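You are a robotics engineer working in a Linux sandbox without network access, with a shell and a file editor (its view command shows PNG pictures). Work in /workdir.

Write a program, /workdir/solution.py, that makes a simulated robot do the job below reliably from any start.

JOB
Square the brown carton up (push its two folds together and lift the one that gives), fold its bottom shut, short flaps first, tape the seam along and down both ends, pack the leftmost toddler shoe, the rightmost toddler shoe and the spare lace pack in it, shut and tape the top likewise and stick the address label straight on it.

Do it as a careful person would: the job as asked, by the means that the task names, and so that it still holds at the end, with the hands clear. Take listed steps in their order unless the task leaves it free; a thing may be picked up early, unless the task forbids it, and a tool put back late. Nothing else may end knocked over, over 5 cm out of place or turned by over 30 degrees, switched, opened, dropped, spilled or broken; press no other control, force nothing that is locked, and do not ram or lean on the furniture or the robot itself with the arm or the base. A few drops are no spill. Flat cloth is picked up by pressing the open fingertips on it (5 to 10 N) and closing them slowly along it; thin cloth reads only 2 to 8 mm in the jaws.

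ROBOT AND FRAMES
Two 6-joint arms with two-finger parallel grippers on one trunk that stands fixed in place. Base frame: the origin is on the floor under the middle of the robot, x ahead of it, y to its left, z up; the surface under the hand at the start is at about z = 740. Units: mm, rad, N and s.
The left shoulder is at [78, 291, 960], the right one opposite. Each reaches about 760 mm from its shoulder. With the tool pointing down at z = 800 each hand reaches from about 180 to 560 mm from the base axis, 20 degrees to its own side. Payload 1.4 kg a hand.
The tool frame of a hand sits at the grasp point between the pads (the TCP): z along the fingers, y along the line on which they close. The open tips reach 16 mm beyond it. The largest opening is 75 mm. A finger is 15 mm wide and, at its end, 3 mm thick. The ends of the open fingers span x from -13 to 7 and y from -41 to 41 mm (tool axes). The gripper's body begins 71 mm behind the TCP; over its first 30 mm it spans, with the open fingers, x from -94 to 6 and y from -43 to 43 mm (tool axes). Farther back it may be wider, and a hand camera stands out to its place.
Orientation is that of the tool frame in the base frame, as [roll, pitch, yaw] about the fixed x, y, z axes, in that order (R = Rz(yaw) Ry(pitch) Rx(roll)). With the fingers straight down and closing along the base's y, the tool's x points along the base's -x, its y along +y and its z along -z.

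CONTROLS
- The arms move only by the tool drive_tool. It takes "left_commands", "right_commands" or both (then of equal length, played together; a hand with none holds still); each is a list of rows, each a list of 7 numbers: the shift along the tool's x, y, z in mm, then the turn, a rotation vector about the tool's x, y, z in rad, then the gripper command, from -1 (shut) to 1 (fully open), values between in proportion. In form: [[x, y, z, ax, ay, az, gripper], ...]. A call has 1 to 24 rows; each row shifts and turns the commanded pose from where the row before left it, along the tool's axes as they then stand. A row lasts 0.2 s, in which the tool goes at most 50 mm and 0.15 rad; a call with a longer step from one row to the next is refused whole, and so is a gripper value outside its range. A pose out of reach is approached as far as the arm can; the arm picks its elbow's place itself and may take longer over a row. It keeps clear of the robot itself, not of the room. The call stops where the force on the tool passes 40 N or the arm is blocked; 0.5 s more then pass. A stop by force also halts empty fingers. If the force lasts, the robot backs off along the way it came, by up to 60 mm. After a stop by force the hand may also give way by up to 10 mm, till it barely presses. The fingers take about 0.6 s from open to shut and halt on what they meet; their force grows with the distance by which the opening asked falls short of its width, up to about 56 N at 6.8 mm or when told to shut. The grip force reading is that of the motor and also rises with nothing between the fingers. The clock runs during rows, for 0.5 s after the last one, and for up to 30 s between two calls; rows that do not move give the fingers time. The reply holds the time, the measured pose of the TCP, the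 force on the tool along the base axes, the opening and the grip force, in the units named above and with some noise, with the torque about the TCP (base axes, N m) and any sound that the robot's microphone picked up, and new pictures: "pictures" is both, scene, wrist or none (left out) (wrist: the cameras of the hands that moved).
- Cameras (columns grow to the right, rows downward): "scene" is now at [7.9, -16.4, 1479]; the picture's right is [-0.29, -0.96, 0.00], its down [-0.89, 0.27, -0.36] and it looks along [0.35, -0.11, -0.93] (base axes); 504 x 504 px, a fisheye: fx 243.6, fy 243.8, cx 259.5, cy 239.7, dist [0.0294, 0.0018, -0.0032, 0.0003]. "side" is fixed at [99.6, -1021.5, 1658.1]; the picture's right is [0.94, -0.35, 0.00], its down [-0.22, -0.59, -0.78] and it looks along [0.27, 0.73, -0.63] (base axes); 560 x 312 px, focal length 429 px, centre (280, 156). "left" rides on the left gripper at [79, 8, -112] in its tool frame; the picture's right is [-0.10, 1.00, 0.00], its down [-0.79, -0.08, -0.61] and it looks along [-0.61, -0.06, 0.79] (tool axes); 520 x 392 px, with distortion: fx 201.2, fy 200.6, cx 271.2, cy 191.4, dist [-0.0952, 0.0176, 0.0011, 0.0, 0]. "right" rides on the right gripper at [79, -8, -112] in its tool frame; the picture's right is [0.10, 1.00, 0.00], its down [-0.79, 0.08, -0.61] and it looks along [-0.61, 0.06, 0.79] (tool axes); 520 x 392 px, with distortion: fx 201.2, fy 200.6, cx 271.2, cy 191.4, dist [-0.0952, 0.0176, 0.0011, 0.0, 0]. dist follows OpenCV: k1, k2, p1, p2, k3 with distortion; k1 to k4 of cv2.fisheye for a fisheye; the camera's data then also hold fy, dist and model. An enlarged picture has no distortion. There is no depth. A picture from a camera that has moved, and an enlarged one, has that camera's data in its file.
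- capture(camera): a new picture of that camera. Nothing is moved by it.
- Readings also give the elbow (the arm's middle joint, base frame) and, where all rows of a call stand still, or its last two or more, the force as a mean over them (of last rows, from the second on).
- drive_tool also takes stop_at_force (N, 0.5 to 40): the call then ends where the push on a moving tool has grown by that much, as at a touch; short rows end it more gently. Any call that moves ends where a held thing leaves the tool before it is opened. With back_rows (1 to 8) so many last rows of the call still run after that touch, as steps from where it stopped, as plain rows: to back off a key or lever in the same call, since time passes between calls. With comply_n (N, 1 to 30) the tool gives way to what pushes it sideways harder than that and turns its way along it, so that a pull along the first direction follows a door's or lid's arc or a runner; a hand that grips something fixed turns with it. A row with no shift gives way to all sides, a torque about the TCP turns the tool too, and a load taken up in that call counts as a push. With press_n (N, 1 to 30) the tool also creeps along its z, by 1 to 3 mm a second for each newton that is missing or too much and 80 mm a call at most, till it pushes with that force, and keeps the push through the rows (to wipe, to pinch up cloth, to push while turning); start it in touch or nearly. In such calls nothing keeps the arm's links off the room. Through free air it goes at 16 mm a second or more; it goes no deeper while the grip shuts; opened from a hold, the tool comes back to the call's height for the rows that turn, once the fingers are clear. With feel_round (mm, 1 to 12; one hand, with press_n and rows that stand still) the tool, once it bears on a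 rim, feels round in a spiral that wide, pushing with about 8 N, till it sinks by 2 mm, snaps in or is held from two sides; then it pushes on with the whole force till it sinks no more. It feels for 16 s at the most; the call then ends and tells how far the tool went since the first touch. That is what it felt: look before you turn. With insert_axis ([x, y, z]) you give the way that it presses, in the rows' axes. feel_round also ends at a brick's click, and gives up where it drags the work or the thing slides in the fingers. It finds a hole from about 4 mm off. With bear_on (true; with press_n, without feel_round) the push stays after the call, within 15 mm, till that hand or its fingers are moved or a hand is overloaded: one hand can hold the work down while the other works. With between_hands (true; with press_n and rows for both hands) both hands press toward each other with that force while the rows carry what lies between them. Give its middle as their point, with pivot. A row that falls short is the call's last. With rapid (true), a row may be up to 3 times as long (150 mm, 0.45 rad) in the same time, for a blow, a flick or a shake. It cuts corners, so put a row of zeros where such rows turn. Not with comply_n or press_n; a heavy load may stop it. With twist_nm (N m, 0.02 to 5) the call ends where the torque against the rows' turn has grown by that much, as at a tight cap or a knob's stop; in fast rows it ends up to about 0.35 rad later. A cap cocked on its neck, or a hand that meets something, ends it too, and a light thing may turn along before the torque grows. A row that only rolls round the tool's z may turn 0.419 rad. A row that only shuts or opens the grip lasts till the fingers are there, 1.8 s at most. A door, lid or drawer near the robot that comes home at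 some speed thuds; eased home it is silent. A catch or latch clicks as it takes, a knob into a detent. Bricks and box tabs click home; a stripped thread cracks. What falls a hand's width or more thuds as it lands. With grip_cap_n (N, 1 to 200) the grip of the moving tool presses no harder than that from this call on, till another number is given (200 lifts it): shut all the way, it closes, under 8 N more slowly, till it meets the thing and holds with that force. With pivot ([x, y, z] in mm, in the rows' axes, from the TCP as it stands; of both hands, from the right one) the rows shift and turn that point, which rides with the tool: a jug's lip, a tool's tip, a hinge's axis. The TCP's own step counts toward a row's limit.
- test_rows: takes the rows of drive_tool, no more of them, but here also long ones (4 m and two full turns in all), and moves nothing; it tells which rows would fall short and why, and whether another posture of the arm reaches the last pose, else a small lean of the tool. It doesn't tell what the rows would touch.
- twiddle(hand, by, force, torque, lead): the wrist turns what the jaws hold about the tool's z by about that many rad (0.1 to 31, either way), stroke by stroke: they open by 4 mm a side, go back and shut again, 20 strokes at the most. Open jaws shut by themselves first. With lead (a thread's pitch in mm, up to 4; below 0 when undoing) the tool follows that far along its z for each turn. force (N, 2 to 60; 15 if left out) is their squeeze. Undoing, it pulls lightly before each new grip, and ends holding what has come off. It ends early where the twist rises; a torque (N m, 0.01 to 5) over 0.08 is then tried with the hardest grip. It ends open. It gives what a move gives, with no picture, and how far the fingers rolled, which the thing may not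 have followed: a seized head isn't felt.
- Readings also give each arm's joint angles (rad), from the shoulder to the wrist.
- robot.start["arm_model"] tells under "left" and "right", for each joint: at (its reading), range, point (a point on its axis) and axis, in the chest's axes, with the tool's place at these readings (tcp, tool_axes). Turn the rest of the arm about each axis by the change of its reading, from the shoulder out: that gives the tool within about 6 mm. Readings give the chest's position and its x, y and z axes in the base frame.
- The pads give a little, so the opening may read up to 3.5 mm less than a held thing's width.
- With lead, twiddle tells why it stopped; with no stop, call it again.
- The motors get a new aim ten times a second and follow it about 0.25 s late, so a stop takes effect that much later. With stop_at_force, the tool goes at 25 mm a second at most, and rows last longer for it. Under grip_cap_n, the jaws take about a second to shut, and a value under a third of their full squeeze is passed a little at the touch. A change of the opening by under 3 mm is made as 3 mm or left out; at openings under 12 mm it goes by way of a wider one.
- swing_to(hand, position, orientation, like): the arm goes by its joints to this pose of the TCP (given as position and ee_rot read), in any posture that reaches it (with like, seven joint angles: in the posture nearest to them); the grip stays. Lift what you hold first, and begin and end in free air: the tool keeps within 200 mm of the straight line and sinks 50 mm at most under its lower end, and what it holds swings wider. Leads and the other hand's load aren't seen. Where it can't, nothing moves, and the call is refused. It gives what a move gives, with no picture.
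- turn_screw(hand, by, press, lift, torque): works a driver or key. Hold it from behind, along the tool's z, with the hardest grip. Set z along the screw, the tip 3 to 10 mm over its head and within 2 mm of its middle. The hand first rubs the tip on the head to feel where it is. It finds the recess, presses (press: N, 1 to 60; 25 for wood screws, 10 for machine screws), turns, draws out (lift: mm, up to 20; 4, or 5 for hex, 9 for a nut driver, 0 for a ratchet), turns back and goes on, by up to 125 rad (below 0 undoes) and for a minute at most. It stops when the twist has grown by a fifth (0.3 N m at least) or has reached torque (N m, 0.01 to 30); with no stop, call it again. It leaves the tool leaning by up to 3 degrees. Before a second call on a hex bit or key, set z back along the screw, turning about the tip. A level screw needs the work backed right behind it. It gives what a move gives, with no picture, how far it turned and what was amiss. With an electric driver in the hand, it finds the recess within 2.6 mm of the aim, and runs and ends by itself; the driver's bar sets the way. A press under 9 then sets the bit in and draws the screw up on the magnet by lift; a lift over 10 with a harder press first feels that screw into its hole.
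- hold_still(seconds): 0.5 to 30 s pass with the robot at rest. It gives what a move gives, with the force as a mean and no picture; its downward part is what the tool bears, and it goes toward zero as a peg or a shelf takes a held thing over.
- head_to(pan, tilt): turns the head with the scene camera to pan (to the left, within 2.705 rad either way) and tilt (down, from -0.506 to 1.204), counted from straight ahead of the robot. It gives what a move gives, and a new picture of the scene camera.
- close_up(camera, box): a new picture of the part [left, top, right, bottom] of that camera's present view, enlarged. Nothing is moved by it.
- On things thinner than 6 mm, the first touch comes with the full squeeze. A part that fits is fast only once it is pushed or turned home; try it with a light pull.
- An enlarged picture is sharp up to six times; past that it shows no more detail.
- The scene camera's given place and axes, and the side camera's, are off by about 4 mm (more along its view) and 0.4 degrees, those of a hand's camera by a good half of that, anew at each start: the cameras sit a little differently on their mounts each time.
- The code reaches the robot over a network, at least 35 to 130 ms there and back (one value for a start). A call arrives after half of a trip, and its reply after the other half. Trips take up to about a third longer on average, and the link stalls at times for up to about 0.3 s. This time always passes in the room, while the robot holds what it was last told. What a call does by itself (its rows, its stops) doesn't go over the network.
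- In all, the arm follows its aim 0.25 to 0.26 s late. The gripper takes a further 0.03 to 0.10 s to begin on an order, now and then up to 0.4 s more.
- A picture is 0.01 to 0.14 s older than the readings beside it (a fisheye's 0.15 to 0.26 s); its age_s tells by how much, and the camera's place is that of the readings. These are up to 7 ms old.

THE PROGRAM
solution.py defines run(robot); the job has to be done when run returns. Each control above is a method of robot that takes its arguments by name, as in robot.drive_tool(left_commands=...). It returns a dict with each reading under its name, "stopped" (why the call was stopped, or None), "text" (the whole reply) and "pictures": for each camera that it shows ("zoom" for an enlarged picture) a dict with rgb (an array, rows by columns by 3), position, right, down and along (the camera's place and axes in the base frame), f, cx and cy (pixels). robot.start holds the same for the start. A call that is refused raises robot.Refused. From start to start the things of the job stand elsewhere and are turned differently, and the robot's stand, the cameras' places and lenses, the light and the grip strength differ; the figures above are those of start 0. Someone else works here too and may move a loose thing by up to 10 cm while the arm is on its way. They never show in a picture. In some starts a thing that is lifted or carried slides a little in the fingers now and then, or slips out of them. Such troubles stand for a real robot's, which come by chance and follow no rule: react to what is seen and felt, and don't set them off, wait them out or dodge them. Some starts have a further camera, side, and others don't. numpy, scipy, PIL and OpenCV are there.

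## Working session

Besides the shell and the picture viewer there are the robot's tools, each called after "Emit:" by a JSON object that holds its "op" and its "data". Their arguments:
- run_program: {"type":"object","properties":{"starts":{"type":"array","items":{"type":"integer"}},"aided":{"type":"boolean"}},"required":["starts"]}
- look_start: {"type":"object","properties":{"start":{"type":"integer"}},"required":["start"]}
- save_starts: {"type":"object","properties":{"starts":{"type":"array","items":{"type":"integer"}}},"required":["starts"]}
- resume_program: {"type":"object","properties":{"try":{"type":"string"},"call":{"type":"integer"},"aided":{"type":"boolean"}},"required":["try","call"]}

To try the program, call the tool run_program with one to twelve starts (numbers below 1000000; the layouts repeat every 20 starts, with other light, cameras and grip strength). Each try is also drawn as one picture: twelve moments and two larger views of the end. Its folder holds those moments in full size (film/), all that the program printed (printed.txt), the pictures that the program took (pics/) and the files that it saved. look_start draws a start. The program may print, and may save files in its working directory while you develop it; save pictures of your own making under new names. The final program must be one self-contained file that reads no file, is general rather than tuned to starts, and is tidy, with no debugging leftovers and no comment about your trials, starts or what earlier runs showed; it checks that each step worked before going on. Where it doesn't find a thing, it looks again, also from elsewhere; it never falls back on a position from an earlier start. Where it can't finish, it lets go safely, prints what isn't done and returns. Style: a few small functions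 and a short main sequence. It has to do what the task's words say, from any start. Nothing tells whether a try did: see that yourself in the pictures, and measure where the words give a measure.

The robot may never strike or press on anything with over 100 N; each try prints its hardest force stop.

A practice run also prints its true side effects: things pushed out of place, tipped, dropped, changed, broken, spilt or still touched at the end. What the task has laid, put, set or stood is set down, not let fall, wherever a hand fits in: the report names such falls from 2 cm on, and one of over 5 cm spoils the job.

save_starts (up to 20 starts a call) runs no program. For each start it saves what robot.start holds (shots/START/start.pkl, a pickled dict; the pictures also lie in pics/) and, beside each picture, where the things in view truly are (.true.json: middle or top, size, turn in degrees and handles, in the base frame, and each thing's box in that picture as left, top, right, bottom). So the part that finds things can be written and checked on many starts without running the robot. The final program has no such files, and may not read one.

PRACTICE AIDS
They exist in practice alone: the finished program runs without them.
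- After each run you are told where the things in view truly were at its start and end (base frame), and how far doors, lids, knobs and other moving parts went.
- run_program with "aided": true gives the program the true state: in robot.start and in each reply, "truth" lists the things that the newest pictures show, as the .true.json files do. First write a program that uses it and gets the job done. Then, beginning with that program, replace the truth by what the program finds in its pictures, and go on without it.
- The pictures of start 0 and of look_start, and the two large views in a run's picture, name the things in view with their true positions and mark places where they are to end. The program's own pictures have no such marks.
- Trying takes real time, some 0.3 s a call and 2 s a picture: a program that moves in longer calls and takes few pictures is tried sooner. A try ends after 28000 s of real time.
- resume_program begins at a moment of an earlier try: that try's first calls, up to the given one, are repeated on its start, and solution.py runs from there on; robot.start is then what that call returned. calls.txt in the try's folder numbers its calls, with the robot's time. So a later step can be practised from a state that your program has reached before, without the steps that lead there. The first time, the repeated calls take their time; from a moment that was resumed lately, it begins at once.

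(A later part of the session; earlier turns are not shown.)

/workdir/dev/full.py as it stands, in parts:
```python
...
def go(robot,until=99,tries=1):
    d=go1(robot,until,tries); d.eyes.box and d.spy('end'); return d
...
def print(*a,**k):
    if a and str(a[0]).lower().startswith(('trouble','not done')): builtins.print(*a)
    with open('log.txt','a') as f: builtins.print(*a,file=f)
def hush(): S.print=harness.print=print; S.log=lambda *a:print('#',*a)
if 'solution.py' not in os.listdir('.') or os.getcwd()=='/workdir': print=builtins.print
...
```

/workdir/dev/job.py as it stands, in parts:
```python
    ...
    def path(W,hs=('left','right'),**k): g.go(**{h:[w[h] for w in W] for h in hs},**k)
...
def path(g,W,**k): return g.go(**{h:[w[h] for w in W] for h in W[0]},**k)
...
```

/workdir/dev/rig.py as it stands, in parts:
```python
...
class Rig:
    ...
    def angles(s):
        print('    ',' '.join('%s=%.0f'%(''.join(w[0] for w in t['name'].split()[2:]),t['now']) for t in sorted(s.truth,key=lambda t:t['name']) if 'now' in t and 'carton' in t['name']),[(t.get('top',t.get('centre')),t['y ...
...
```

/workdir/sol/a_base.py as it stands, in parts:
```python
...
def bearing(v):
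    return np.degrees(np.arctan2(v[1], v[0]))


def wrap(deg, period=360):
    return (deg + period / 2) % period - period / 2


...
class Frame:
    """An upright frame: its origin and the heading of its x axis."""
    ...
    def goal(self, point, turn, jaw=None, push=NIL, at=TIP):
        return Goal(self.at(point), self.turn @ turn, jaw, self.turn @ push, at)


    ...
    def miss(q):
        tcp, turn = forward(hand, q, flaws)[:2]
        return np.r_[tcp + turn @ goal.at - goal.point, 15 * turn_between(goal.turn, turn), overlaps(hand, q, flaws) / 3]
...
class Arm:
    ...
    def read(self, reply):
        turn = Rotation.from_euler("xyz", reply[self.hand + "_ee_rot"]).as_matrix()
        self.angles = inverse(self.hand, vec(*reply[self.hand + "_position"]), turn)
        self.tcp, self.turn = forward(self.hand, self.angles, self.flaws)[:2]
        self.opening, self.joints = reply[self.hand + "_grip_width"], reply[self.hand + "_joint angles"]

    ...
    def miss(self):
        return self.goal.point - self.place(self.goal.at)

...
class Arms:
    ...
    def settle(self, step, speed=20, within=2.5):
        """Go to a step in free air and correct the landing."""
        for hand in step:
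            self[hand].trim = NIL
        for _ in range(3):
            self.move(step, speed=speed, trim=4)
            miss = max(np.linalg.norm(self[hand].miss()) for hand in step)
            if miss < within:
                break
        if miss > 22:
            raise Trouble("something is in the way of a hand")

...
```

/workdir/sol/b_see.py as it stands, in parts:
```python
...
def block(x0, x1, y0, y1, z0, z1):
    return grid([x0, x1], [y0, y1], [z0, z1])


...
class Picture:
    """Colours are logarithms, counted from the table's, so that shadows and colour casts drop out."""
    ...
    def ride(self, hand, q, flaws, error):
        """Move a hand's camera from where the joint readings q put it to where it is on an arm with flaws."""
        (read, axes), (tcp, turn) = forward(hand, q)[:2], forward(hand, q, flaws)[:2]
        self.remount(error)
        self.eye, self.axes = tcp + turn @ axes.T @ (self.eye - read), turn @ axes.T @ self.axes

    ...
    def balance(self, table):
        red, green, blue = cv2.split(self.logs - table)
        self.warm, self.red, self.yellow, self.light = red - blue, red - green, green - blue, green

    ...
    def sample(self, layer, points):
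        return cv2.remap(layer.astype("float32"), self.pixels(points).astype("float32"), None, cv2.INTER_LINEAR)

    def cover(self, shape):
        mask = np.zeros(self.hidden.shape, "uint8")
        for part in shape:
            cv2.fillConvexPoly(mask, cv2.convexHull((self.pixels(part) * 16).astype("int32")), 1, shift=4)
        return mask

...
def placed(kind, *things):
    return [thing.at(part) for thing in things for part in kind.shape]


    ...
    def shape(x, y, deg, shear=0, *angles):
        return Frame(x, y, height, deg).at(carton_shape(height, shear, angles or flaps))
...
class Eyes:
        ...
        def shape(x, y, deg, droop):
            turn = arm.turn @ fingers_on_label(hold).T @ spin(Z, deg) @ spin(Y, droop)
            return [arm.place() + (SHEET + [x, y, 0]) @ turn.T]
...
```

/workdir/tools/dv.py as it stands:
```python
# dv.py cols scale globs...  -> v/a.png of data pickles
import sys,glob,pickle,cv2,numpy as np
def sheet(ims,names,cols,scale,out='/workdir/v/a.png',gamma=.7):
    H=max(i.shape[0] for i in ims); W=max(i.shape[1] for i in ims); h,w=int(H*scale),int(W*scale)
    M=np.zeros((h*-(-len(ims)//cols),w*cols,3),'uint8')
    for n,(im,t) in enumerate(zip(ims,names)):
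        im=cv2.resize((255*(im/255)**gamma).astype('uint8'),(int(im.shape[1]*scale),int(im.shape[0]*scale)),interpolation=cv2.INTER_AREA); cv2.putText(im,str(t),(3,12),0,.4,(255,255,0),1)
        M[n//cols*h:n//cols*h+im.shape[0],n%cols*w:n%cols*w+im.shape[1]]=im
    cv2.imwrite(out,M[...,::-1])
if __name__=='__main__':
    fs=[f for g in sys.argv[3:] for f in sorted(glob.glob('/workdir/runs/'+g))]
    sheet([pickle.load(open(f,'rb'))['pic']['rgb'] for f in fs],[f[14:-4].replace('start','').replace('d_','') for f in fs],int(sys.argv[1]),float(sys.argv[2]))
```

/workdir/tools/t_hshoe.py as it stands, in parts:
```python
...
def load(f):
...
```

```bash
cd /workdir; grep span runs/108_start214/log.txt; tools/e <<'E'
sub(A,"""        if miss > 22:
""","""        log("settle", *[self[hand].miss().round() for hand in step if miss > 8])
        if miss > 22:
""")
sub('dev/full.py',"S.log=lambda *a:print('#',*a)","S.log=lambda *a:a!=('settle',) and print('#',*a)")
E
cat > solution.py <<'E'
import sys,os; sys.path.insert(0,'/workdir/dev'); os.environ['CK']='105_start213'
from full import *
def run(robot):
    d=go(robot,until=3)
    for h in SIDE: builtins.print(h,d.arms[h].goal.point.round(),d.arms[h].miss().round(),d.arms[h].angles.round(2),d.arms[h].told.round(2))
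    robot.close_up(camera='scene',box=[0,60,330,390])
E
sed -n '/== 13/,$p' runs/105_start214/log.txt | cut -c1-150 | head -22;  echo; sed -n '/== 18/,$p' runs/105_start216/log.txt | cut -c1-150 | grep -v '^#' | head -30
```

```text
   span 16.5 -1.826006409310935
   span 18 -1.8325547832815232
   span 20 -2.0652625982647237
   span 22 -23.131912963893967
lint done
== 13pack: call 460 t852
   box (414,-60,792,-43) th89 rb90
   l lace pack err [16.  3.  5.]  q1.00/0.24
Trouble: the lace pack isn't where it was
    > (414,-60,792,-43) th89 bb90 fb90 rb90
   l lace pack err [24.  5.  4.]  q1.00/0.27
Trouble: the lace pack isn't where it was
    > (414,-60,792,-43) th89 bb90 fb90 rb90
   l lace pack err [22.  4.  2.]  q1.00/0.15
Trouble: the lace pack isn't where it was
    > (414,-60,792,-43) th89 bb90 fb90 rb90
   l lace pack err [26.  4.  1.]  q1.00/0.14
Trouble: the lace pack isn't where it was
    > (414,-60,792,-43) th89 bb90 fb90 rb90
   l lace pack err [25.  4.  4.]  q1.00/0.17
Trouble: the lace pack isn't where it was
    > (414,-60,792,-43) th89 bb90 fb90 rb90
   l lace pack err [26.  4.  1.]  q1.00/0.16
Trouble: the lace pack isn't where it was
    > (414,-60,792,-43) th89 bb90 fb90 rb90
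TROUBLE gave up
    > (414,-60,792,-43) th89 rb90

== 18roll_flap: call 465 t836
   box (422,-194,792,-62) th89 ft46 lt88
   box (423,-193,793,-63) th89 bb90 bt46 fb90 ft45 lb90 lt88 rt94
   box (415,-101,792,-47) th89 bb90 bt44 fb90 ft45 lb90 lt88 rt94
   box (421,-92,792,-45) th89 bb90 bt44 fb90 ft45 lb90 lt88 rt94
   r tape gun err [-1. -1. -1.]  q1.00/0.61
   table at -17
   box (421,-92,792,-45) th89 bb90 bt44 fb90 ft45 lt88 rt94
   near [8. 1. 2.] 0.88
   box (421,-92,792,-45) th89 bb90 bt90 fb90 ft87 lb90 lt90 rt94 q1.00/0.78
   roller off -12 err 0 m0.71
   ! 554 heard: rip, snap, rip
   ! 556 heard: snap, rip
   ! 558 heard: snap
   box (421,-91,792,-44) th90 rt94
   tape ##############################################################################........##
Trouble: the tape doesn't cover the seam
    > (421,-91,792,-44) th90 rt94
   z tape gun err [-0.  3. -1.]  q0.86/0.00
   z tape gun err [-0.  3. -1.]  q0.86/0.00
   r tape gun err [-7.  4. -1.] 
   r tape gun err [-6. -1. -1.]  q1.00/0.52
   table at -20
   near [5. 0. 2.] 0.85
   box (421,-92,792,-45) th89 bb90 bt90 fb90 ft90 lb90 lt90 rt94 q1.00/0.79
   roller off -9 err 1 m0.66
   ! 623 heard: snap, rip
   ! 668 heard: snap, rip
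   ! 670 heard: snap
   box (421,-91,792,-44) th90 rt94
```

Emit:
{"op": "resume_program", "data": {"try": "105_start213", "call": 47, "aided": true}}

```text
start 213: the program ran to its end; ended at 94 s after 18 calls; force stops 0; side effects: parcel label is still touched; picture: runs/109_start213/film.png
truly, at the start (base frame, mm): brown carton middle [396.0, 23.0, 742.0], turned -75.0 degrees; toddler shoe middle [363.0, 347.0, 771.0], turned -113.0 degrees; brown carton inside top [353.0, 11.0, 828.0], turned -75.0 degrees; toddler shoe middle [344.0, 223.0, 771.0], turned -93.0 degrees; spare lace pack middle [221.0, 252.0, 754.0], turned 59.0 degrees; address label middle [562.0, 134.0, 815.0], turned -97.0 degrees; brown carton front bottom flap middle [305.0, -2.0, 742.0], turned to 0.0 degrees (shut 90.0, open 0.0); brown carton left bottom flap middle [300.0, 33.0, 749.0], turned to 0.0 degrees (shut 90.0, open 0.0); brown carton left wall middle [387.0, 57.0, 749.0], turned to 2.0 degrees (shut 90.0, open 0.0); brown carton back bottom flap middle [349.0, -166.0, 752.0], turned to 0.0 degrees (shut 90.0, open 0.0); brown carton back wall middle [440.0, -142.0, 752.0], turned to 178.0 degrees (shut 90.0, open 0.0); brown carton left top flap middle [474.0, 80.0, 749.0], turned to 0.0 degrees (shut 90.0, open 0.0); brown carton front top flap middle [487.0, 47.0, 742.0], turned to 0.0 degrees (shut 90.0, open 0.0); brown carton back top flap middle [530.0, -118.0, 752.0], turned to 0.0 degrees (shut 90.0, open 0.0); label feeder middle [588.0, 131.0, 777.0], turned -97.0 degrees
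truly, at the end (base frame, mm): brown carton middle [401.0, 14.0, 742.0], turned -81.0 degrees; toddler shoe middle [363.0, 347.0, 771.0], turned -113.0 degrees; brown carton inside top [357.0, 7.0, 828.0], turned -81.0 degrees; toddler shoe middle [344.0, 223.0, 771.0], turned -93.0 degrees; spare lace pack middle [221.0, 252.0, 754.0], turned 59.0 degrees; address label middle [562.0, 134.0, 815.0], turned -97.0 degrees; brown carton left top flap middle [485.0, 63.0, 749.0], turned to 0.0 degrees (shut 90.0, open 0.0); brown carton back wall middle [428.0, -153.0, 752.0], turned to 178.0 degrees (shut 90.0, open 0.0); brown carton back bottom flap middle [335.0, -168.0, 751.0], turned to 0.4 degrees (shut 90.0, open 0.0); label feeder middle [588.0, 131.0, 777.0], turned -97.0 degrees; brown carton front top flap middle [494.0, 29.0, 742.0], turned to 0.0 degrees (shut 90.0, open 0.0); brown carton left wall middle [396.0, 49.0, 749.0], turned to 2.0 degrees (shut 90.0, open 0.0); brown carton back top flap middle [521.0, -139.0, 752.0], turned to 0.0 degrees (shut 90.0, open 0.0); red tape gun middle [488.0, -441.0, 769.0], turned 75.0 degrees; brown carton left bottom flap middle [307.0, 35.0, 749.0], turned to 0.0 degrees (shut 90.0, open 0.0); brown carton front bottom flap middle [309.0, 0.0, 742.0], turned to 0.0 degrees (shut 90.0, open 0.0)
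truly, parts that move: brown carton front bottom flap turns from 90 (shut) to 0 (open) degrees: 0 at the start, 0 to 0 on the way, 0 at the end; brown carton left bottom flap turns from 90 (shut) to 0 (open) degrees: 0 at the start, 0 to 0 on the way, 0 at the end; brown carton left wall turns from 90 (shut) to 0 (open) degrees: 2 at the start, 2 to 2 on the way, 2 at the end; brown carton back bottom flap turns from 90 (shut) to 0 (open) degrees: 0 at the start, 0 to 0.4 on the way, 0.4 at the end; brown carton back wall turns from 90 (shut) to 0 (open) degrees: 178 at the start, 178 to 178 on the way, 178 at the end; brown carton left top flap turns from 90 (shut) to 0 (open) degrees: 0 at the start, 0 to 0 on the way, 0 at the end; brown carton front top flap turns from 90 (shut) to 0 (open) degrees: 0 at the start, 0 to 0 on the way, 0 at the end; brown carton back top flap turns from 90 (shut) to 0 (open) degrees: 0 at the start, 0 to 0 on the way, 0 at the end
TROUBLE something is in the way of a hand
left [495. 127. 765.] [ -2.   2. -42.] [0.3 0.9 1.2 0.9 1.6 0.4] [0.4 1.  1.2 0.8 1.6 0.4]
right [ 411. -252.  765.] [1. 0. 1.] [0.1 0.6 1.9 0.6 1.6 0.2] [0.1 0.6 1.9 0.6 1.6 0.2]
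```

```bash
cd /workdir; cat sol/b_see.py
```

```text
# ---------------------------------------------------------------- shapes
# A shape is a list of convex parts, each given by its points.

ON_SIDE, ON_FLAPS, ON_END, ON_BOTTOM = TABLE + vec(88, 136, 124, 54.5)      # heights of the middle of the carton
TOP = 54.5


def block(x0, x1, y0, y1, z0, z1):
    return grid([x0, x1], [y0, y1], [z0, z1])


def drum(x, y, radius, *heights):
    return np.array([vec(x, y, z) + radius * heading(deg) for z in heights for deg in range(0, 360, 20)])


def on_flap(side, deg, out, along=0, off=0):
    """A point on an upper flap that is folded in by deg, and the flap's outward normal."""
    short = abs(side[0])
    hinge = side * (120 if short else 85) + Z * (46.6 if short else 51)
    normal = side * cos(deg) + Z * sin(deg)
    return hinge + (Z * cos(deg) - side * sin(deg)) * out + vec(-side[1], side[0], 0) * along + normal * off, normal


def carton_shape(height, shear, flaps):
    """The walls, and the left, right, back and front flaps. The x axis runs along the seam, toward the right hand."""
    parts = []
    for side, deg in zip((-X, X, Y, -Y), flaps):
        along = vec(122 * side[1], 87 * side[0], 0)
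        hinge, tip = on_flap(side, 0, 0, 0, 3.5)[0], on_flap(side, deg, 86, 0, 3)[0]
        foot = hinge * [1, 1, 0] - Z * (TOP if height in (ON_END, ON_BOTTOM) else hinge[2] + 86)
        parts += [hinge + grid([-1, 0, 1], [0, 0.5, 1]) @ [along, end - hinge] for end in (foot, tip)]
    parts = np.array(parts) @ np.array([X, heading(90 - shear), Z])
    return parts @ spin(X, -90 * (height == ON_SIDE)) @ spin(Y, 90 * (height == ON_END))


# ---------------------------------------------------------------- pictures

MOUNTING = vec(4, 4, 8, 0.007, 0.007, 0.007)       # about how far off a camera sits, in mm and rad


def above(values, limit, blur):
    """1 well above a limit, -1 well below it."""
    return np.clip((values - limit) / blur, -1, 1)


class Picture:
    """Colours are logarithms, counted from the table's, so that shadows and colour casts drop out."""

    def __init__(self, data):
        self.told = vec(*data["position"]), Rotation.from_matrix(np.c_[data["right"], data["down"], data["along"]])
        self.focus, self.centre = vec(data["f"], data.get("fy", data["f"])), vec(data["cx"], data["cy"]) - 0.5
        self.fisheye, self.dist = data.get("model") == "fisheye", data.get("dist", np.zeros(4))
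        self.logs = 100 * np.log(cv2.GaussianBlur(data["rgb"].astype("float32"), (0, 0), 1) + 1.5)
        self.hidden = np.zeros(self.logs.shape[:2], bool)
        self.remount(np.zeros(6))

    def remount(self, error):
        eye, turn = self.told
        self.eye, self.axes = eye + turn.apply(error[:3]), (turn * Rotation.from_rotvec(error[3:])).as_matrix()

    def ride(self, hand, q, flaws, error):
        """Move a hand's camera from where the joint readings q put it to where it is on an arm with flaws."""
        (read, axes), (tcp, turn) = forward(hand, q)[:2], forward(hand, q, flaws)[:2]
        self.remount(error)
        self.eye, self.axes = tcp + turn @ axes.T @ (self.eye - read), turn @ axes.T @ self.axes

    def hits(self, sights, heights):
        """Where rays, given in the camera's axes, come down to these heights."""
        rays = sights @ self.axes.T
        return self.eye + rays * (heights - self.eye[2]) / rays[:, 2:]

    def table_colour(self, area):
        logs = self.sample(self.logs, area).reshape(-1, 3)
        logs = logs[logs[:, 1] > np.percentile(logs[logs[:, 1] > 0, 1], 80) - 70]
        warm = logs[:, 0] - logs[:, 2]
        level = np.percentile(warm, 25)
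        for _ in range(5):
            level = warm[abs(warm - level) < 4].mean()
        return logs[abs(warm - level) < 4].mean(0)

    def balance(self, table):
        red, green, blue = cv2.split(self.logs - table)
        self.warm, self.red, self.yellow, self.light = red - blue, red - green, green - blue, green

    def pixels(self, points):
        seen = (points - self.eye) @ self.axes
        off = np.linalg.norm(seen[..., :2], axis=-1, keepdims=True) + 1e-9
        r = np.arctan2(off, seen[..., 2:])
        r = r if self.fisheye else np.tan(r.clip(0, 1.3))
        return seen[..., :2] / off * r * (1 + self.dist[0] * r**2 + self.dist[1] * r**4) * self.focus + self.centre

    def sample(self, layer, points):
        return cv2.remap(layer.astype("float32"), self.pixels(points).astype("float32"), None, cv2.INTER_LINEAR)

    def cover(self, shape):
        mask = np.zeros(self.hidden.shape, "uint8")
        for part in shape:
            cv2.fillConvexPoly(mask, cv2.convexHull((self.pixels(part) * 16).astype("int32")), 1, shift=4)
        return mask

    def judge(self, looks):
        """How much each pixel speaks for a thing; what the robot may hide doesn't speak against it."""
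        evidence = looks(self)
        return np.where(self.hidden, evidence.clip(0), evidence).astype("float32")

    def fit(self, looks, shape, start, steps, trust=0, besides=()):
        """Vary a shape's numbers till it covers what looks like the thing; tell them, and how well it does.
        A step away from the start has to gain more than `trust` pixels. What lies in `besides` doesn't count."""
        evidence, free = self.judge(looks) * (1 - cv2.dilate(self.cover(besides), np.ones((7, 7)))), np.zeros(len(start))

        def loss(free):
            return trust * free @ free - np.vdot(evidence, self.cover(shape(*start + free * steps)))
        for size in (1, -0.5, 0.2):
            simplex = np.r_[[free], free + size * np.eye(len(free))]
            free = minimize(loss, free, method="Nelder-Mead", options={"initial_simplex": simplex, "xatol": 0.03, "fatol": 50}).x
        mask = self.cover(shape(*start + free * steps))
        inside, rim = evidence[mask > 0], evidence[cv2.dilate(mask, np.ones((21, 21))) > mask]
        return start + free * steps, inside.clip(0).sum() / (abs(inside).sum() + rim.clip(0).sum() + 0.1 * mask.sum() + 1)


def like_carton(p):
    return np.minimum.reduce([above(p.warm, 32, 8), above(p.red, 13, 4), -above(p.warm, 92, 10).clip(0) + 1])


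def like_shoe(p):
    """The lace pack may hide a part of it."""
    busy = cv2.blur(np.minimum(abs(cv2.Laplacian(p.light, -1, ksize=3)), 20), (15, 15))
    shoe = np.minimum.reduce([above(p.warm, 6, 3), -above(cv2.blur(p.warm, (15, 15)), 36, 6), above(busy, 5, 1)])
    return np.maximum(shoe, cv2.dilate(like_pack(p), np.ones((9, 9))).clip(None, 0))


def like_pack(p):
    return np.minimum(-above(p.red, -22, 6), above(p.yellow, -15, 5))


def like_label(p):
    return np.minimum(above(p.light - cv2.erode(p.light, np.ones((61, 61))), 110, 20), -above(abs(p.warm - 8), 16, 4))


def like_bright(p):
    blank = cv2.morphologyEx(p.light, cv2.MORPH_CLOSE, np.ones((7, 7)))
    return above(blank - cv2.GaussianBlur(blank, (0, 0), 8), 0, 20)


def like_paper(p):
    return np.minimum(-above(p.warm, 32, 8), above(cv2.morphologyEx(p.light, cv2.MORPH_CLOSE, np.ones((9, 9))), -10, 15))


def like_red(p):
    return above(p.red - p.yellow, 35, 15)


def like_tape(p):
    return np.minimum(above(p.yellow, 47, 8), above(p.red, 30, 6))


# A thing's frame is on the table under its middle, with x along it.
Kind = namedtuple("Kind", "name looks shape period")
FOLD = 205                                   # from the flat carton's middle to either fold
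FLAT = Kind("flat carton", like_carton, [block(-FOLD, FOLD, -136, 136, 2, 11)], 180)
SHOE = Kind("shoe", like_shoe, [np.r_[drum(-50, 0, 21, 3, 20), drum(22, 0, 27, 3, 20), drum(52, 0, 19, 8, 25),
                                      drum(-55, 0, 13, 56), drum(-5, 0, 12, 60)]], 180)
PACK = Kind("lace pack", like_pack, [block(-37.5, 37.5, -22.5, 22.5, 0, 28)], 180)
SHEET = block(-57, 57, -38, 38, 0, 0)
LABEL = Kind("label", like_label, [SHEET + 75 * Z], 180)
STUCK = Kind("stuck label", like_paper, [SHEET + 2 * TOP * Z], 180)
GUN = Kind("tape gun", like_red, [drum(35, 10, 37, 56), block(-153, -25, -28.5, -6.5, 14, 44)], 360)
FEEDER = block(-33, 87, -59, 59, 0, 75)
WHOLE_GUN = [drum(35, 10, 53, -25, 25), GUN.shape[1] - 29 * Z, block(80, 153, -60, -42, -25, 25)]

CELL = 4
MAP = grid(range(-160, 900, CELL), range(-800, 560, CELL), [TABLE]).reshape(265, 340, 3)


def cells(points):
    return ((points - MAP[0, 0])[..., 1::-1] / CELL).round().astype("int32")


def search(picture, kind, allowed):
    """The place on the table where a thing stands out best from what is round it."""
    height = np.concatenate(kind.shape)[:, 2].mean()
    plan, found = picture.sample(picture.judge(kind.looks), MAP + Z * height), []
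    half = int(abs(np.concatenate(kind.shape)[:, :2]).max() * 1.2) // CELL + 6
    for deg in range(0, kind.period, 10):
        mask = np.zeros((2 * half + 1,) * 2, "float32")
        for part in kind.shape:
            cv2.fillConvexPoly(mask, cv2.convexHull(cells(part @ spin(Z, -deg) + MAP[half, half])), 1)
        rim = cv2.dilate(mask, np.ones((9, 9))) - cv2.dilate(mask, np.ones((3, 3)))
        score = cv2.filter2D(plan, -1, mask / mask.sum() - 0.6 * rim / rim.sum()) - 9 * ~allowed
        found.append((score.max(), *MAP.reshape(-1, 3)[score.argmax(), :2], deg))
    return max(found)


def around(point, within):
    return np.linalg.norm((MAP - point)[..., :2], axis=2) < within


def placed(kind, *things):
    return [thing.at(part) for thing in things for part in kind.shape]


def locate(picture, kind, allowed, count):
    """The frames of up to so many things of a kind."""
    rough, found = {}, []
    for _ in range(count):
        score, x, y, deg = search(picture, kind, allowed)
        usual = -100 if kind is FLAT else bearing(vec(x, y, 0) - SHOULDER["left"])
        thing = Frame(x, y, TABLE, usual + wrap(deg - usual, kind.period))
        rough[thing], allowed = score, allowed & (np.linalg.norm(thing.local(MAP)[..., :2] / [110, 45], axis=2) > 1)
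    for thing, score in list(rough.items()):
        del rough[thing]
        fits = [picture.fit(kind.looks, lambda x, y, deg: placed(kind, Frame(x, y, TABLE, deg)), vec(*thing.origin[:2], thing.deg + turn),
                            vec(10, 10, 6), besides=placed(kind, *rough, *found)) for turn in ((-20, 0, 20) if kind is SHOE else [0])]
        (x, y, deg), match = max(fits, key=lambda fit: fit[1])
        thing = Frame(x, y, TABLE, deg)
        shown = min(np.average(picture.judge(kind.looks) > 0, weights=picture.cover([p]) + 1e-9) for p in placed(kind, thing))
        seen(kind.name, picture, thing, score, match * (shown > 0.33))
        if score * match > 0.38 and shown > 0.33:
            found.append(thing)
    return found


def fit_carton(picture, guess, flaps, turns=(0,)):
    """A frame for the carton, with its shear, its flaps' angles and how well it matches."""
    height = guess.origin[2]

    def shape(x, y, deg, shear=0, *angles):
        return Frame(x, y, height, deg).at(carton_shape(height, shear, angles or flaps))
    rough = [picture.fit(like_carton, shape, vec(*guess.origin[:2], guess.deg + turn), vec(30, 30, 12)) for turn in turns]
    start = vec(*max(rough, key=lambda fit: fit[1])[0], 0, *flaps)
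    fit, match = picture.fit(like_carton, shape, start, vec(6, 6, 3, 5, 12, 12, 12, 12), trust=25)
    box = Frame(*fit[:2], height, wrap(fit[2] + 60, 180) - 60)
    box.shear, box.flaps, box.match = fit[3], fit[4:], match
    seen("carton", picture, box, 1, match)
    return box


def mounting_error(picture):
    """How the head's camera truly sits, from the edges of the plate that the arms stand on."""
    front, side, top = PLATE_CORNER
    points = np.r_[grid([-75, front], range(-410, 411, 20), [top]), grid(range(-65, 156, 6), [-side, side], [top])]
    points = points[picture.sample(picture.hidden, points[None])[0] == 0]
    outward, offsets = np.where(abs(points[:, 1:2]) == side, Y, X), np.arange(-22, 22, 0.5)
    profiles = picture.sample(np.exp(picture.logs / 100), points[:, None] + outward[:, None] * offsets[:, None])
    contrast = np.linalg.norm(cv2.GaussianBlur(np.gradient(profiles, axis=1), (21, 1), 4), axis=2)
    sights = (points + outward * offsets[contrast.argmax(1), None] - picture.eye) @ picture.axes

    def misfit(error):
        picture.remount(error * MOUNTING)
        return np.r_[((picture.hits(sights, top) - points) * outward).sum(1), 1.5 * error]
    return least_squares(misfit, np.zeros(6), loss="soft_l1").x * MOUNTING


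def table_corner(picture, things, about):
    """The frame of the table's near left corner, with x along the wall. Wall and floor are a little redder than it."""
    plain = cv2.erode(np.uint8((abs(picture.red - 4) < 9) & (picture.light > -100)), np.ones((7, 7)))
    redness, step = np.where(plain, picture.red + 20, np.nan), np.repeat([[-1.0, 0, 1]], [5, 3, 5], axis=1)
    level = np.nanmedian(picture.sample(redness, MAP)[np.any([around(thing, 110) for thing in things], axis=0)])
    offsets, found = grid(range(-400, 400, 4), range(-400, 400, 4), [0]).reshape(200, 200, 3), []
    for deg in about + np.arange(-36, 37):
        middle = Frame(500, 150, TABLE, deg)
        plan = middle.at(offsets)
        red = picture.sample(redness, plan)
        red = np.where((red > 14) & (plan[..., 0] > 200), (red - level).clip(-1, 3), np.nan)
        wall, front = (np.nan_to_num(correlate(red, kernel)) for kernel in (step, -step.T))
        top = np.nan_to_num(1 - red) * (np.linalg.norm(offsets, axis=2) < 400)
        score = (wall - 3 + 0.4 * top.cumsum(1))[::-1].cumsum(0)[::-1] + front.cumsum(1)
        for thing in middle.local(things):
            score[(offsets[..., 0] > thing[0] - 25) | (offsets[..., 1] < thing[1] + 25)] = -np.inf
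        found.append((score.max(), *plan.reshape(-1, 3)[score.argmax()], deg))
    return Frame(*max(found)[1:])


def flat_edges(picture, flat, within):
    """Points of the flat carton's rim, their outward ways, and the rays in which a picture shows them."""
    rim = np.r_[grid([-FOLD, FOLD], range(-120, 121, 15), [10]), grid(range(-190, 191, 20), [-136, 136], [11])]
    points, outward = flat.at(rim), np.trunc(rim / [FOLD, 136, 99]) @ flat.turn.T
    points[((picture.eye - points) * outward).sum(1) > 0, 2] = TABLE + 3
    offsets, step = np.arange(-within, within), np.repeat([[1, -1]], 9, axis=1) / 18
    profiles = picture.sample(picture.judge(like_carton) * ~picture.hidden, points[:, None] + outward[:, None] * offsets[:, None])
    contrast = cv2.filter2D(profiles, -1, step)
    sights = (points + outward * (offsets[contrast.argmax(1), None] - 0.5) - picture.eye) @ picture.axes
    return [values[contrast.max(1) > 0.75] for values in (points, outward, sights)]


def arm_flaws(hand, flat, views):
    """An arm's flaws and its camera's mounting error, from (picture, readings) of the flat carton,
    and the part of its rim that fits them."""
    likely, free = vec(1, 1, 0.7, 3, 3, 3, 10, 10, 10, 2.5, 2.5, *MOUNTING * 0.55), np.zeros(17)

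    def misfit(free):
        gaps = []
        for (picture, q), (points, outward, sights) in zip(views, edges):
            picture.ride(hand, q, *np.split(free * likely, [11]))
            gaps += [*((picture.hits(sights, points[:, 2:]) - points) * outward).sum(1)]
        return np.r_[np.arcsinh(np.array(gaps) / 1.5), 2 * free]
    for within in (75, 35, 20):
        edges = [flat_edges(picture, flat, within) for picture, _ in views]
        free = least_squares(misfit, free, ftol=1e-4).x
    return *np.split(free * likely, [11]), np.mean(abs(misfit(free)) < 1.7)


class Eyes:
    def __init__(self, arms):
        self.arms = arms
        self.turn_head(0)
        self.table = self.head.table_colour(MAP[105:205, 90:240])
        self.errors = {"scene": mounting_error(self.head), "left": np.zeros(6), "right": np.zeros(6)}
        self.turn_head(-0.25)
        self.tables = {hand: [] for hand in SIDE}
        self.corner = self.leaflet = self.clear = self.box = self.flaps = None
        self.places = {}        # where the things of each kind were last seen
        self.failures = 0       # of the present step

    def turn_head(self, pan):
        self.head = Picture(self.arms.call("head_to", pan=pan, tilt=1.15)["pictures"]["scene"])
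        self.head.hidden = self.head.cover(self.robot_shape()[1:]) > 0

    def robot_shape(self):
        parts, girth = [block(-75, 170, -435, 435, 810, 860)], drum(0, 0, 50, -35, 35)
        for arm in (self.arms.left, self.arms.right):
            joints = forward(arm.hand, arm.angles, arm.flaws)[2]
            chain = [joints[0] - 70 * Z, *joints[1:5], arm.place(-25 * Z), arm.place(HAND_CORNERS[0]), joints[4]]
            parts += [np.r_[one + girth, other + girth] for one, other in zip(chain, chain[1:])]
        return parts

    def look(self, point, half):
        u, v = self.head.pixels(point).clip(half, len(self.head.logs) - half).astype(int).tolist()
        reply = self.arms.call("close_up", camera="scene", box=[u - half, v - half, u + half, v + half])
        picture = Picture(reply["pictures"]["zoom"])
        picture.remount(self.errors["scene"])
        picture.balance(self.table)
        picture.hidden = picture.cover(self.robot_shape()) > 0
        return picture

    def find(self, kind, near, within, count=1, picture=None):
        """Things of a kind, but for those that are packed. With no picture given, the head looks."""
        allowed = around(near, within)
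        if self.box and kind.name in GRASPS:
            allowed &= (abs(self.box.local(MAP)[..., :2]) > [135, 100]).any(2)
        return locate(picture or self.look(near, int(min(45 + within / 5, 125))), kind, allowed, count)

    def peek(self, hand, near):
        picture = Picture(self.arms.call("capture", camera=hand)["pictures"][hand])
        picture.ride(hand, self.arms[hand].angles, self.arms[hand].flaws, self.errors[hand])
        self.tables[hand].append(picture.table_colour(near * [1, 1, 0] + patch(-150, 300, -300, 300, TABLE)[None]))
        picture.balance(np.median(self.tables[hand], axis=0))
        picture.hidden = picture.light < -90
        return picture

    def carton_from(self, hand):
        """The carton's frame as a hand that is close to it sees it."""
        box, picture = self.box, self.peek(hand, self.box.origin)
        shape = carton_shape(box.origin[2], box.shear, box.flaps)
        by, match = picture.fit(like_carton, lambda *by: box.moved(*by).at(shape), NIL, vec(6, 6, 6), trust=25)
        seen("near", picture, by, 1, match)
        if match < 0.66 or np.linalg.norm(by) > 35:
            raise Trouble("the carton isn't where it was")
        return box.moved(*by)

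    def thing_from(self, hand, kind):
        """The frame of the leftmost thing of a kind as a hand that is close to it sees it, or None.
        A shoe is seen end on, so the head's view tells better how it is turned."""
        def looks(p):
            return cv2.morphologyEx(np.float32(kind.looks(p) * ~p.hidden), cv2.MORPH_CLOSE, np.ones((13, 13)))
        thing, *others = self.places[kind.name]
        picture, place = self.peek(hand, thing.origin), vec(*thing.origin, thing.deg)
        for _ in range(2):
            place[2] = TABLE
            place, match = picture.fit(looks, lambda *at: placed(kind, Frame(*at)), place, vec(10, 10, 3.5, 4 * (kind is not SHOE)),
                                       trust=12, besides=placed(kind, *others))
        place[2] = TABLE + np.clip((place[2] - TABLE) / 2, 0, 8 * (hand == "left"))
        seen(kind.name, picture, Frame(*place), 1, match)
        return Frame(*place) if match > 0.5 else None

    def label_from(self, hand, label):
        """The frame of the label on its feeder as a hand that is close to it sees it."""
        picture, place = self.peek(hand, label.origin), vec(*label.origin, label.deg)
        picture.hidden[:] = False
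        for _ in range(3):
            place, match = picture.fit(like_bright, lambda *at: [Frame(*at).at(SHEET)], place, vec(8, 8, 8, 2), trust=10)
        print("   label from", label.local(place[:3]).round(), round(place[3] - label.deg, 1), round(match, 2))
        if match < 0.55 or label.apart(Frame(*place)) > 45:
            raise Trouble("the label isn't where it was")
        return Frame(*place)

    def label_in(self, hold):
        """How far to the side of the fingertips the label's middle line is, and how it is turned in them."""
        arm, picture = self.arms[hold.hand], self.look(self.box.origin + TOP * Z, 60)
        top = picture.cover([self.box.at(block(-116, 116, -81, 81, TOP, TOP))])

        def shape(x, y, deg, droop):
            turn = arm.turn @ fingers_on_label(hold).T @ spin(Z, deg) @ spin(Y, droop)
            return [arm.place() + (SHEET + [x, y, 0]) @ turn.T]
        meant = vec(-PINCH, hold.skew / 6, 0, 12)
        fit, match = picture.fit(lambda p: like_paper(p) * top, shape, meant, vec(8, 8, 4, 4), trust=10)
        seen("held", picture, (fit, hold, self.box), 1, match)
        if match < 0.3 and arm.opening < PAPER:
            raise Trouble("the label isn't in the hand")
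        return (fit if match > 0.6 else meant)[1:3]

    def survey(self):
        """Find where the table ends and where the leaflet stands."""
        things = np.array([thing.origin for kind in (SHOE, PACK, LABEL) for thing in self.places[kind.name]])
        self.corner = table_corner(self.look(vec(480, 100, TABLE), 115), things, self.places[FLAT.name][0].deg + 90)
        print("   corner", *self.corner.origin.round(), round(self.corner.deg))
        WALLS[:] = [self.corner]
        picture = self.look(vec(580, -330, TABLE), 120)
        paper = (abs(picture.warm - 13) < 9) & (picture.light > 0) & ~picture.hidden
        self.leaflet = cv2.blur(picture.sample(paper, MAP), (9, 9)) > 0.42
        self.chart()

    def chart(self):
        """Map how far each place of the table is from the leaflet and the things."""
        taken = self.leaflet.astype("uint8")
        for kind, shape in ((SHOE, SHOE.shape), (PACK, PACK.shape), (LABEL, [FEEDER]), (GUN, WHOLE_GUN)):
            for part in (thing.at(part) for thing in self.places[kind.name] for part in shape):
                cv2.fillConvexPoly(taken, cv2.convexHull(cells(part)), 1)
        self.clear = CELL * (cv2.distanceTransform(1 - taken, cv2.DIST_L2, 5) - cv2.distanceTransform(taken, cv2.DIST_L2, 5))

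    def room(self, points):
        columns, rows = cells(points).T
        return self.clear[rows, columns].min()

    def support(self, points):
        """How far points are from the table's front edge."""
        return self.corner.local(points)[..., 0].min()

    def carton(self, flaps=None, least_match=0.66):
        """The squared carton's frame."""
        self.flaps = flaps or self.flaps
        for half, turns in ((95, [0]), (130, [-35, 0, 35])):
            box = fit_carton(self.look(self.box.origin + 30 * Z, half), self.box, self.flaps, turns)
            if box.match > least_match:
                self.box = box
                return box
        raise Trouble("the carton isn't as it should be")

    def roller(self):
        """Where the roller of the gun in the right hand is."""
        arm = self.arms.right

        def place(points, along, across, deg):
            return arm.tcp + (in_hand(points + vec(along, 0, across)) @ spin(Y, deg)) @ arm.turn.T
        picture = self.look(arm.place(in_hand(NIL)), 80)
        picture.hidden &= picture.warm < 12
        slip, match = picture.fit(lambda p: np.maximum(like_red(p), like_tape(p)), lambda *e: [place(p, *e) for p in WHOLE_GUN],
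                                  NIL, vec(6, 6, 3), trust=40)
        seen("roller", picture, place(ROLLER, *slip), 1, match)
        if match < 0.45:
            raise Trouble("the tape gun isn't in the hand as it should be")
        return place(ROLLER, *slip)

    def tape_on(self, points):
        """The part of these points of the carton that has tape on it."""
        picture = self.look(self.box.at(points).mean(0), 65)
        on, *beside = (picture.sample(picture.warm, self.box.at(points + y * Y)[None]) for y in (0, -50, 50))
        tape = on > np.mean(beside, axis=0) + 16
        print("   tape", "".join(".#"[int(t)] for t in tape[0, ::2]) if 0 < tape.mean() < 1 else tape.mean())
        return tape.mean()


def seen(*what):
    pass
```

```bash
cd /workdir; ls runs/105_start214/d_4[6-9]*lace* runs/105_start216/d_5[6-7]* runs/105_start216/d_6[7-9]*| tr '\n' ' ' | sed 's/runs.105_start//g'; python tools/dv.py 4 0.75 '105_start214/d_46[0-9]*lace*' '105_start216/d_57[0-9]*box*' '105_start216/d_57[0-9]*spy*' '105_start216/d_58[0-9]*gun*'; sed -n '/== 18/,$p' runs/105_start216/log.txt | cut -c1-110 | grep  '^#' | sed -n '22,42p'
```

```text
214/d_464_lacepack.pkl 214/d_476_lacepack.pkl 214/d_479_lacepack.pkl 214/d_491_lacepack.pkl 214/d_494_lacepack.pkl 216/d_571_box.pkl 216/d_573_spy.pkl 216/d_683_box.pkl 216/d_685_spy.pkl 216/d_694_box.pkl 216/d_695_tapegun.pkl 216/d_698_tapegun.pkl #   80 65 90 > 83 0 64 F -0.9 0.6 -7.9  rip 
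#   60 64 88 > 59 -1 64 F -0.9 1.5 -8.6  rip 
#   45 64 82 > 42 0 64 F -0.7 1.6 -8.1  rip 
#   30 64 77 > 27 0 64 F -0.4 2.3 -8.6  
#   15 64 72 > 11 0 64 F -0.1 2.1 -8.0  rip 
#   0 64 67 > -1 0 63 F -0.1 1.7 -7.6  rip 
#   -15 63 61 > -15 -2 62 F 0.4 3.3 -9.2  
#   -30 62 55 > -33 1 62 F 0.2 2.1 -7.1  rip 
#   -45 62 49 > -46 0 60 F 0.4 2.2 -7.9  rip 
#   -60 60 43 > -59 -1 59 F 0.2 2.0 -7.7  
#   -75 59 36 > -74 0 58 F -0.3 1.3 -7.5  rip 
#   -90 58 30 > -91 0 57 F 0.2 1.8 -8.1  rip 
#   -104 57 24 > -106 2 58 F 0.2 1.4 -5.4  rip 
#   -111 58 22 > -112 1 57 F 0.3 1.2 -5.4  
#   -118 57 22 > -120 0 57 F 0.8 1.6 -5.6  
#   -125 57 22 > -134 0 34 F -0.2 -0.7 -0.6  
#   -144 29 18 > -143 -4 31 F 1.2 1.4 -1.1  
#   -146 21 18 > -146 0 21 F 1.3 1.4 -1.1  
#   -146 21 18 > -141 -2 22 F 1.1 0.8 -0.8  
#   -141 21 18 > -130 -8 25 F 5.2 2.1 -1.6  
#   -130 11 20 > -129 1 12 F 4.9 1.3 -1.4  rip 
```

View /workdir/v/a.png

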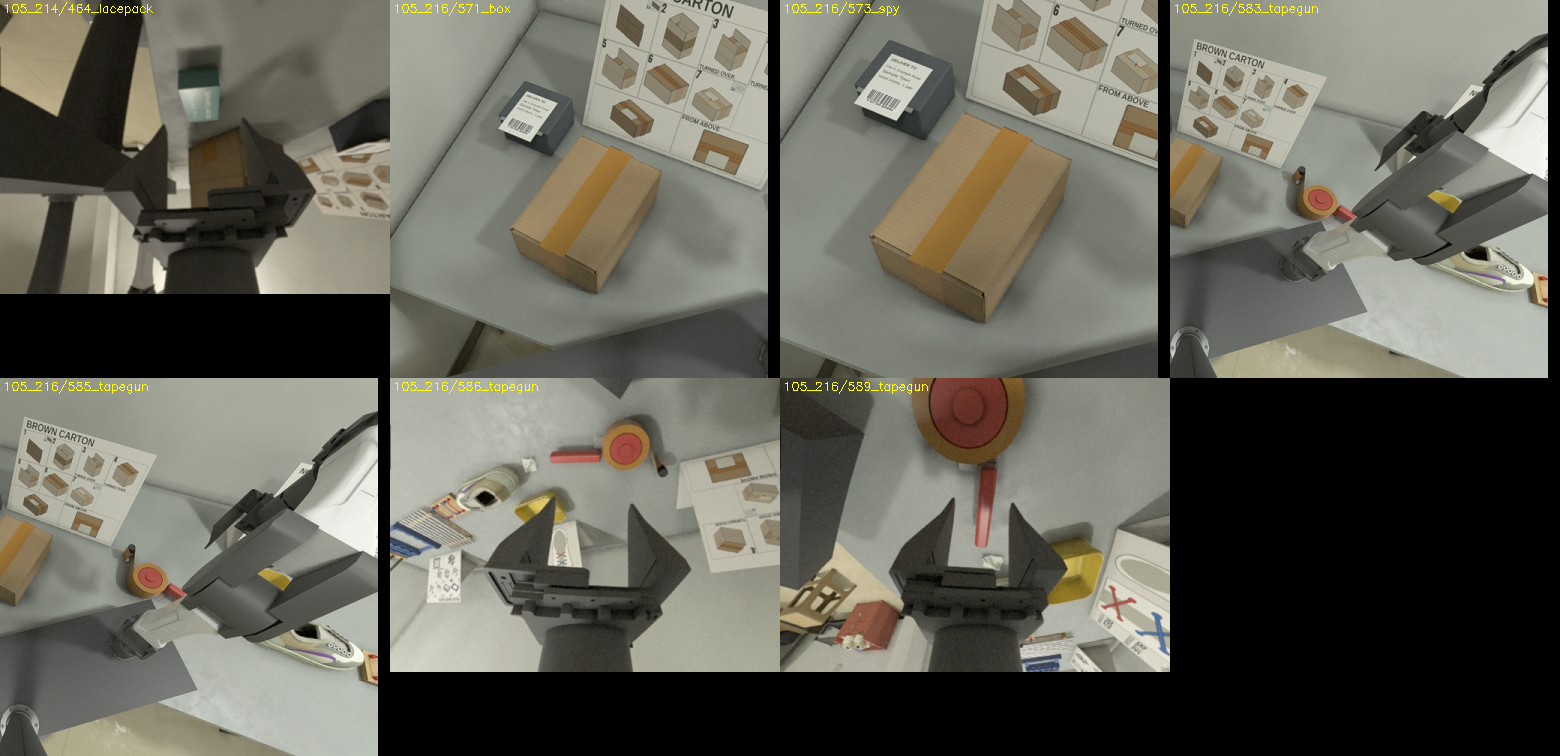

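```bash
cd /workdir; cat > /tmp/a.py <<'E'
import sys; sys.path.insert(0,'/workdir/dev'); sys.path.insert(0,'/workdir/tools')
from harness import *
from dv import sheet
ims=[];names=[]
for f in sorted(glob.glob('/workdir/runs/10[345]*/d_*lacepack.pkl')):
    d=pickle.load(open(f,'rb'))
    if d['pic']['rgb'].shape[0]!=392 or 'ride' not in d or f[14:26] in names: continue
    p=Picture(d['pic']); q,fl,er,tb=d['ride']['left']; p.ride('left',q,fl,er); p.balance(np.median(tb,axis=0))
    t=[t for t in d['truth'] if t['name']=='spare lace pack']
    if not t: continue
    F=Frame(*t[0]['centre'][:2],740,t[0]['yaw']); m=cv2.erode(p.cover([F.at(block(-37,37,-22,22,28,28))]),np.ones((11,11)))>0
    m2=cv2.dilate(p.cover(placed(PACK,F)),np.ones((61,61)))>cv2.dilate(p.cover(placed(PACK,F)),np.ones((31,31)))
    print(f[14:26],'top red',np.percentile(p.red[m],[20,50,80]).round(),'yel',np.median(p.yellow[m]).round(),'light',np.median(p.light[m]).round(),'| round red',np.percentile(p.red[m2&(p.light>-90)],[2,50]).round())
    names.append(f[14:26])
E
python /tmp/a.py; cat > /tmp/b.py <<'E'
import sys,re; sys.path.insert(0,'/workdir/dev'); sys.path.insert(0,'/workdir/tools')
from harness import *
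for r in sorted(glob.glob('/workdir/runs/10[45]_*')):
    o=[]
    for n in re.findall(r'== (?:9|19)tape: call (\d+)',open(r+'/log.txt').read())+(['572'] if r.endswith('216') else []):
        f=r+'/d_%03d_box.pkl'%(int(n)-1)
        if not os.path.exists(f): continue
        d=pickle.load(open(f,'rb'))
        if 'c' not in d: continue
        p=Picture(d['pic']); p.balance(np.zeros(3)); F=Frame(*d['c'][:2],ON_FLAPS if d['c'][2]>830 else ON_BOTTOM,wrap(bearing(d['a'])+60,180)-60)
        on,*b=(p.sample(p.warm,F.at(LANE+y*Y)[None]) for y in(0,-50,50)); e=(on-np.mean(b,0))[0]
        o.append('top %d wall %d..%d'%(np.percentile(e[:156],3),np.percentile(e[156:],15),np.median(e[156:])))
    print(r[14:],*o,sep=' | ')
E
python /tmp/b.py
```

```text
103_start172 top red [-39. -38. -26.] yel -0.0 light 21.0 | round red [-3. -2.]
103_start176 top red [-34. -31. -19.] yel 5.0 light -34.0 | round red [-2. -0.]
103_start177 top red [-32. -27. -18.] yel -1.0 light 14.0 | round red [-1.  1.]
104_start181 top red [-38. -33. -20.] yel 1.0 light -4.0 | round red [-2. -0.]
104_start183 top red [-39. -38. -26.] yel 1.0 light -2.0 | round red [-2. -0.]
104_start185 top red [-44. -38. -21.] yel -1.0 light -13.0 | round red [-5. -4.]
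104_start187 top red [-42. -36. -24.] yel -3.0 light 5.0 | round red [-5. -2.]
104_start189 top red [-37. -35. -23.] yel -1.0 light 21.0 | round red [-3. -0.]
104_start191 top red [-40. -36. -24.] yel -1.0 light 13.0 | round red [-2. -1.]
104_start194 top red [-44. -21. -12.] yel -1.0 light 7.0 | round red [-1.  0.]
104_start195 top red [-40. -34. -23.] yel -0.0 light -1.0 | round red [-2. -0.]
104_start198 top red [-42. -40. -27.] yel 1.0 light -29.0 | round red [-4. -2.]
104_start199 top red [-41. -37. -23.] yel 2.0 light -12.0 | round red [-2.  1.]
105_start200 top red [-46. -42. -30.] yel 0.0 light -8.0 | round red [-5. -4.]
105_start201 top red [-35. -31. -19.] yel 2.0 light -9.0 | round red [-2. -1.]
105_start202 top red [-39. -35. -21.] yel 1.0 light -1.0 | round red [-5. -1.]
105_start204 top red [-42. -36. -30.] yel 3.0 light -31.0 | round red [-5. -4.]
105_start206 top red [-38. -36. -22.] yel 0.0 light -3.0 | round red [-3. -0.]
105_start210 top red [-37. -35. -21.] yel 1.0 light -7.0 | round red [-2. -0.]
105_start211 top red [-37. -32. -20.] yel 0.0 light -7.0 | round red [-2. -1.]
105_start214 top red [-43. -11.  -6.] yel -2.0 light 39.0 | round red [-1.  0.]
105_start216 top red [-36. -32. -20.] yel 7.0 light -49.0 | round red [-2.  0.]
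104_start181 | top 79 wall 53..58 | top 74 wall 33..35
104_start183 | top 75 wall 59..60 | top 76 wall 41..43
104_start184 | top 72 wall 54..56
104_start185 | top 78 wall 51..54 | top 79 wall 27..29
104_start187 | top 72 wall 52..57 | top 66 wall 26..27
104_start189 | top 63 wall 65..66 | top 69 wall 54..55
104_start191 | top 66 wall 66..72 | top 74 wall 55..63
104_start193
104_start194 | top 75 wall 53..54 | top 74 wall 44..47
104_start195 | top 73 wall 69..70 | top 68 wall 49..53
104_start198 | top 70 wall 44..47 | top 70 wall 32..41
104_start199 | top 73 wall 38..39
105_start200 | top 75 wall 50..59 | top 71 wall 33..40
105_start201 | top 66 wall 62..64 | top 68 wall 52..60
105_start202 | top 68 wall 73..76
105_start204 | top 74 wall 64..66
105_start206 | top 76 wall 53..54
105_start209 | top 64 wall 50..52
105_start210 | top 80 wall 62..66
105_start211 | top 69 wall 51..56
105_start212 | top 73 wall 57..58
105_start213
105_start214 | top 79 wall 45..51
105_start216 | top 79 wall 27..31 | top 76 wall 12..16
```

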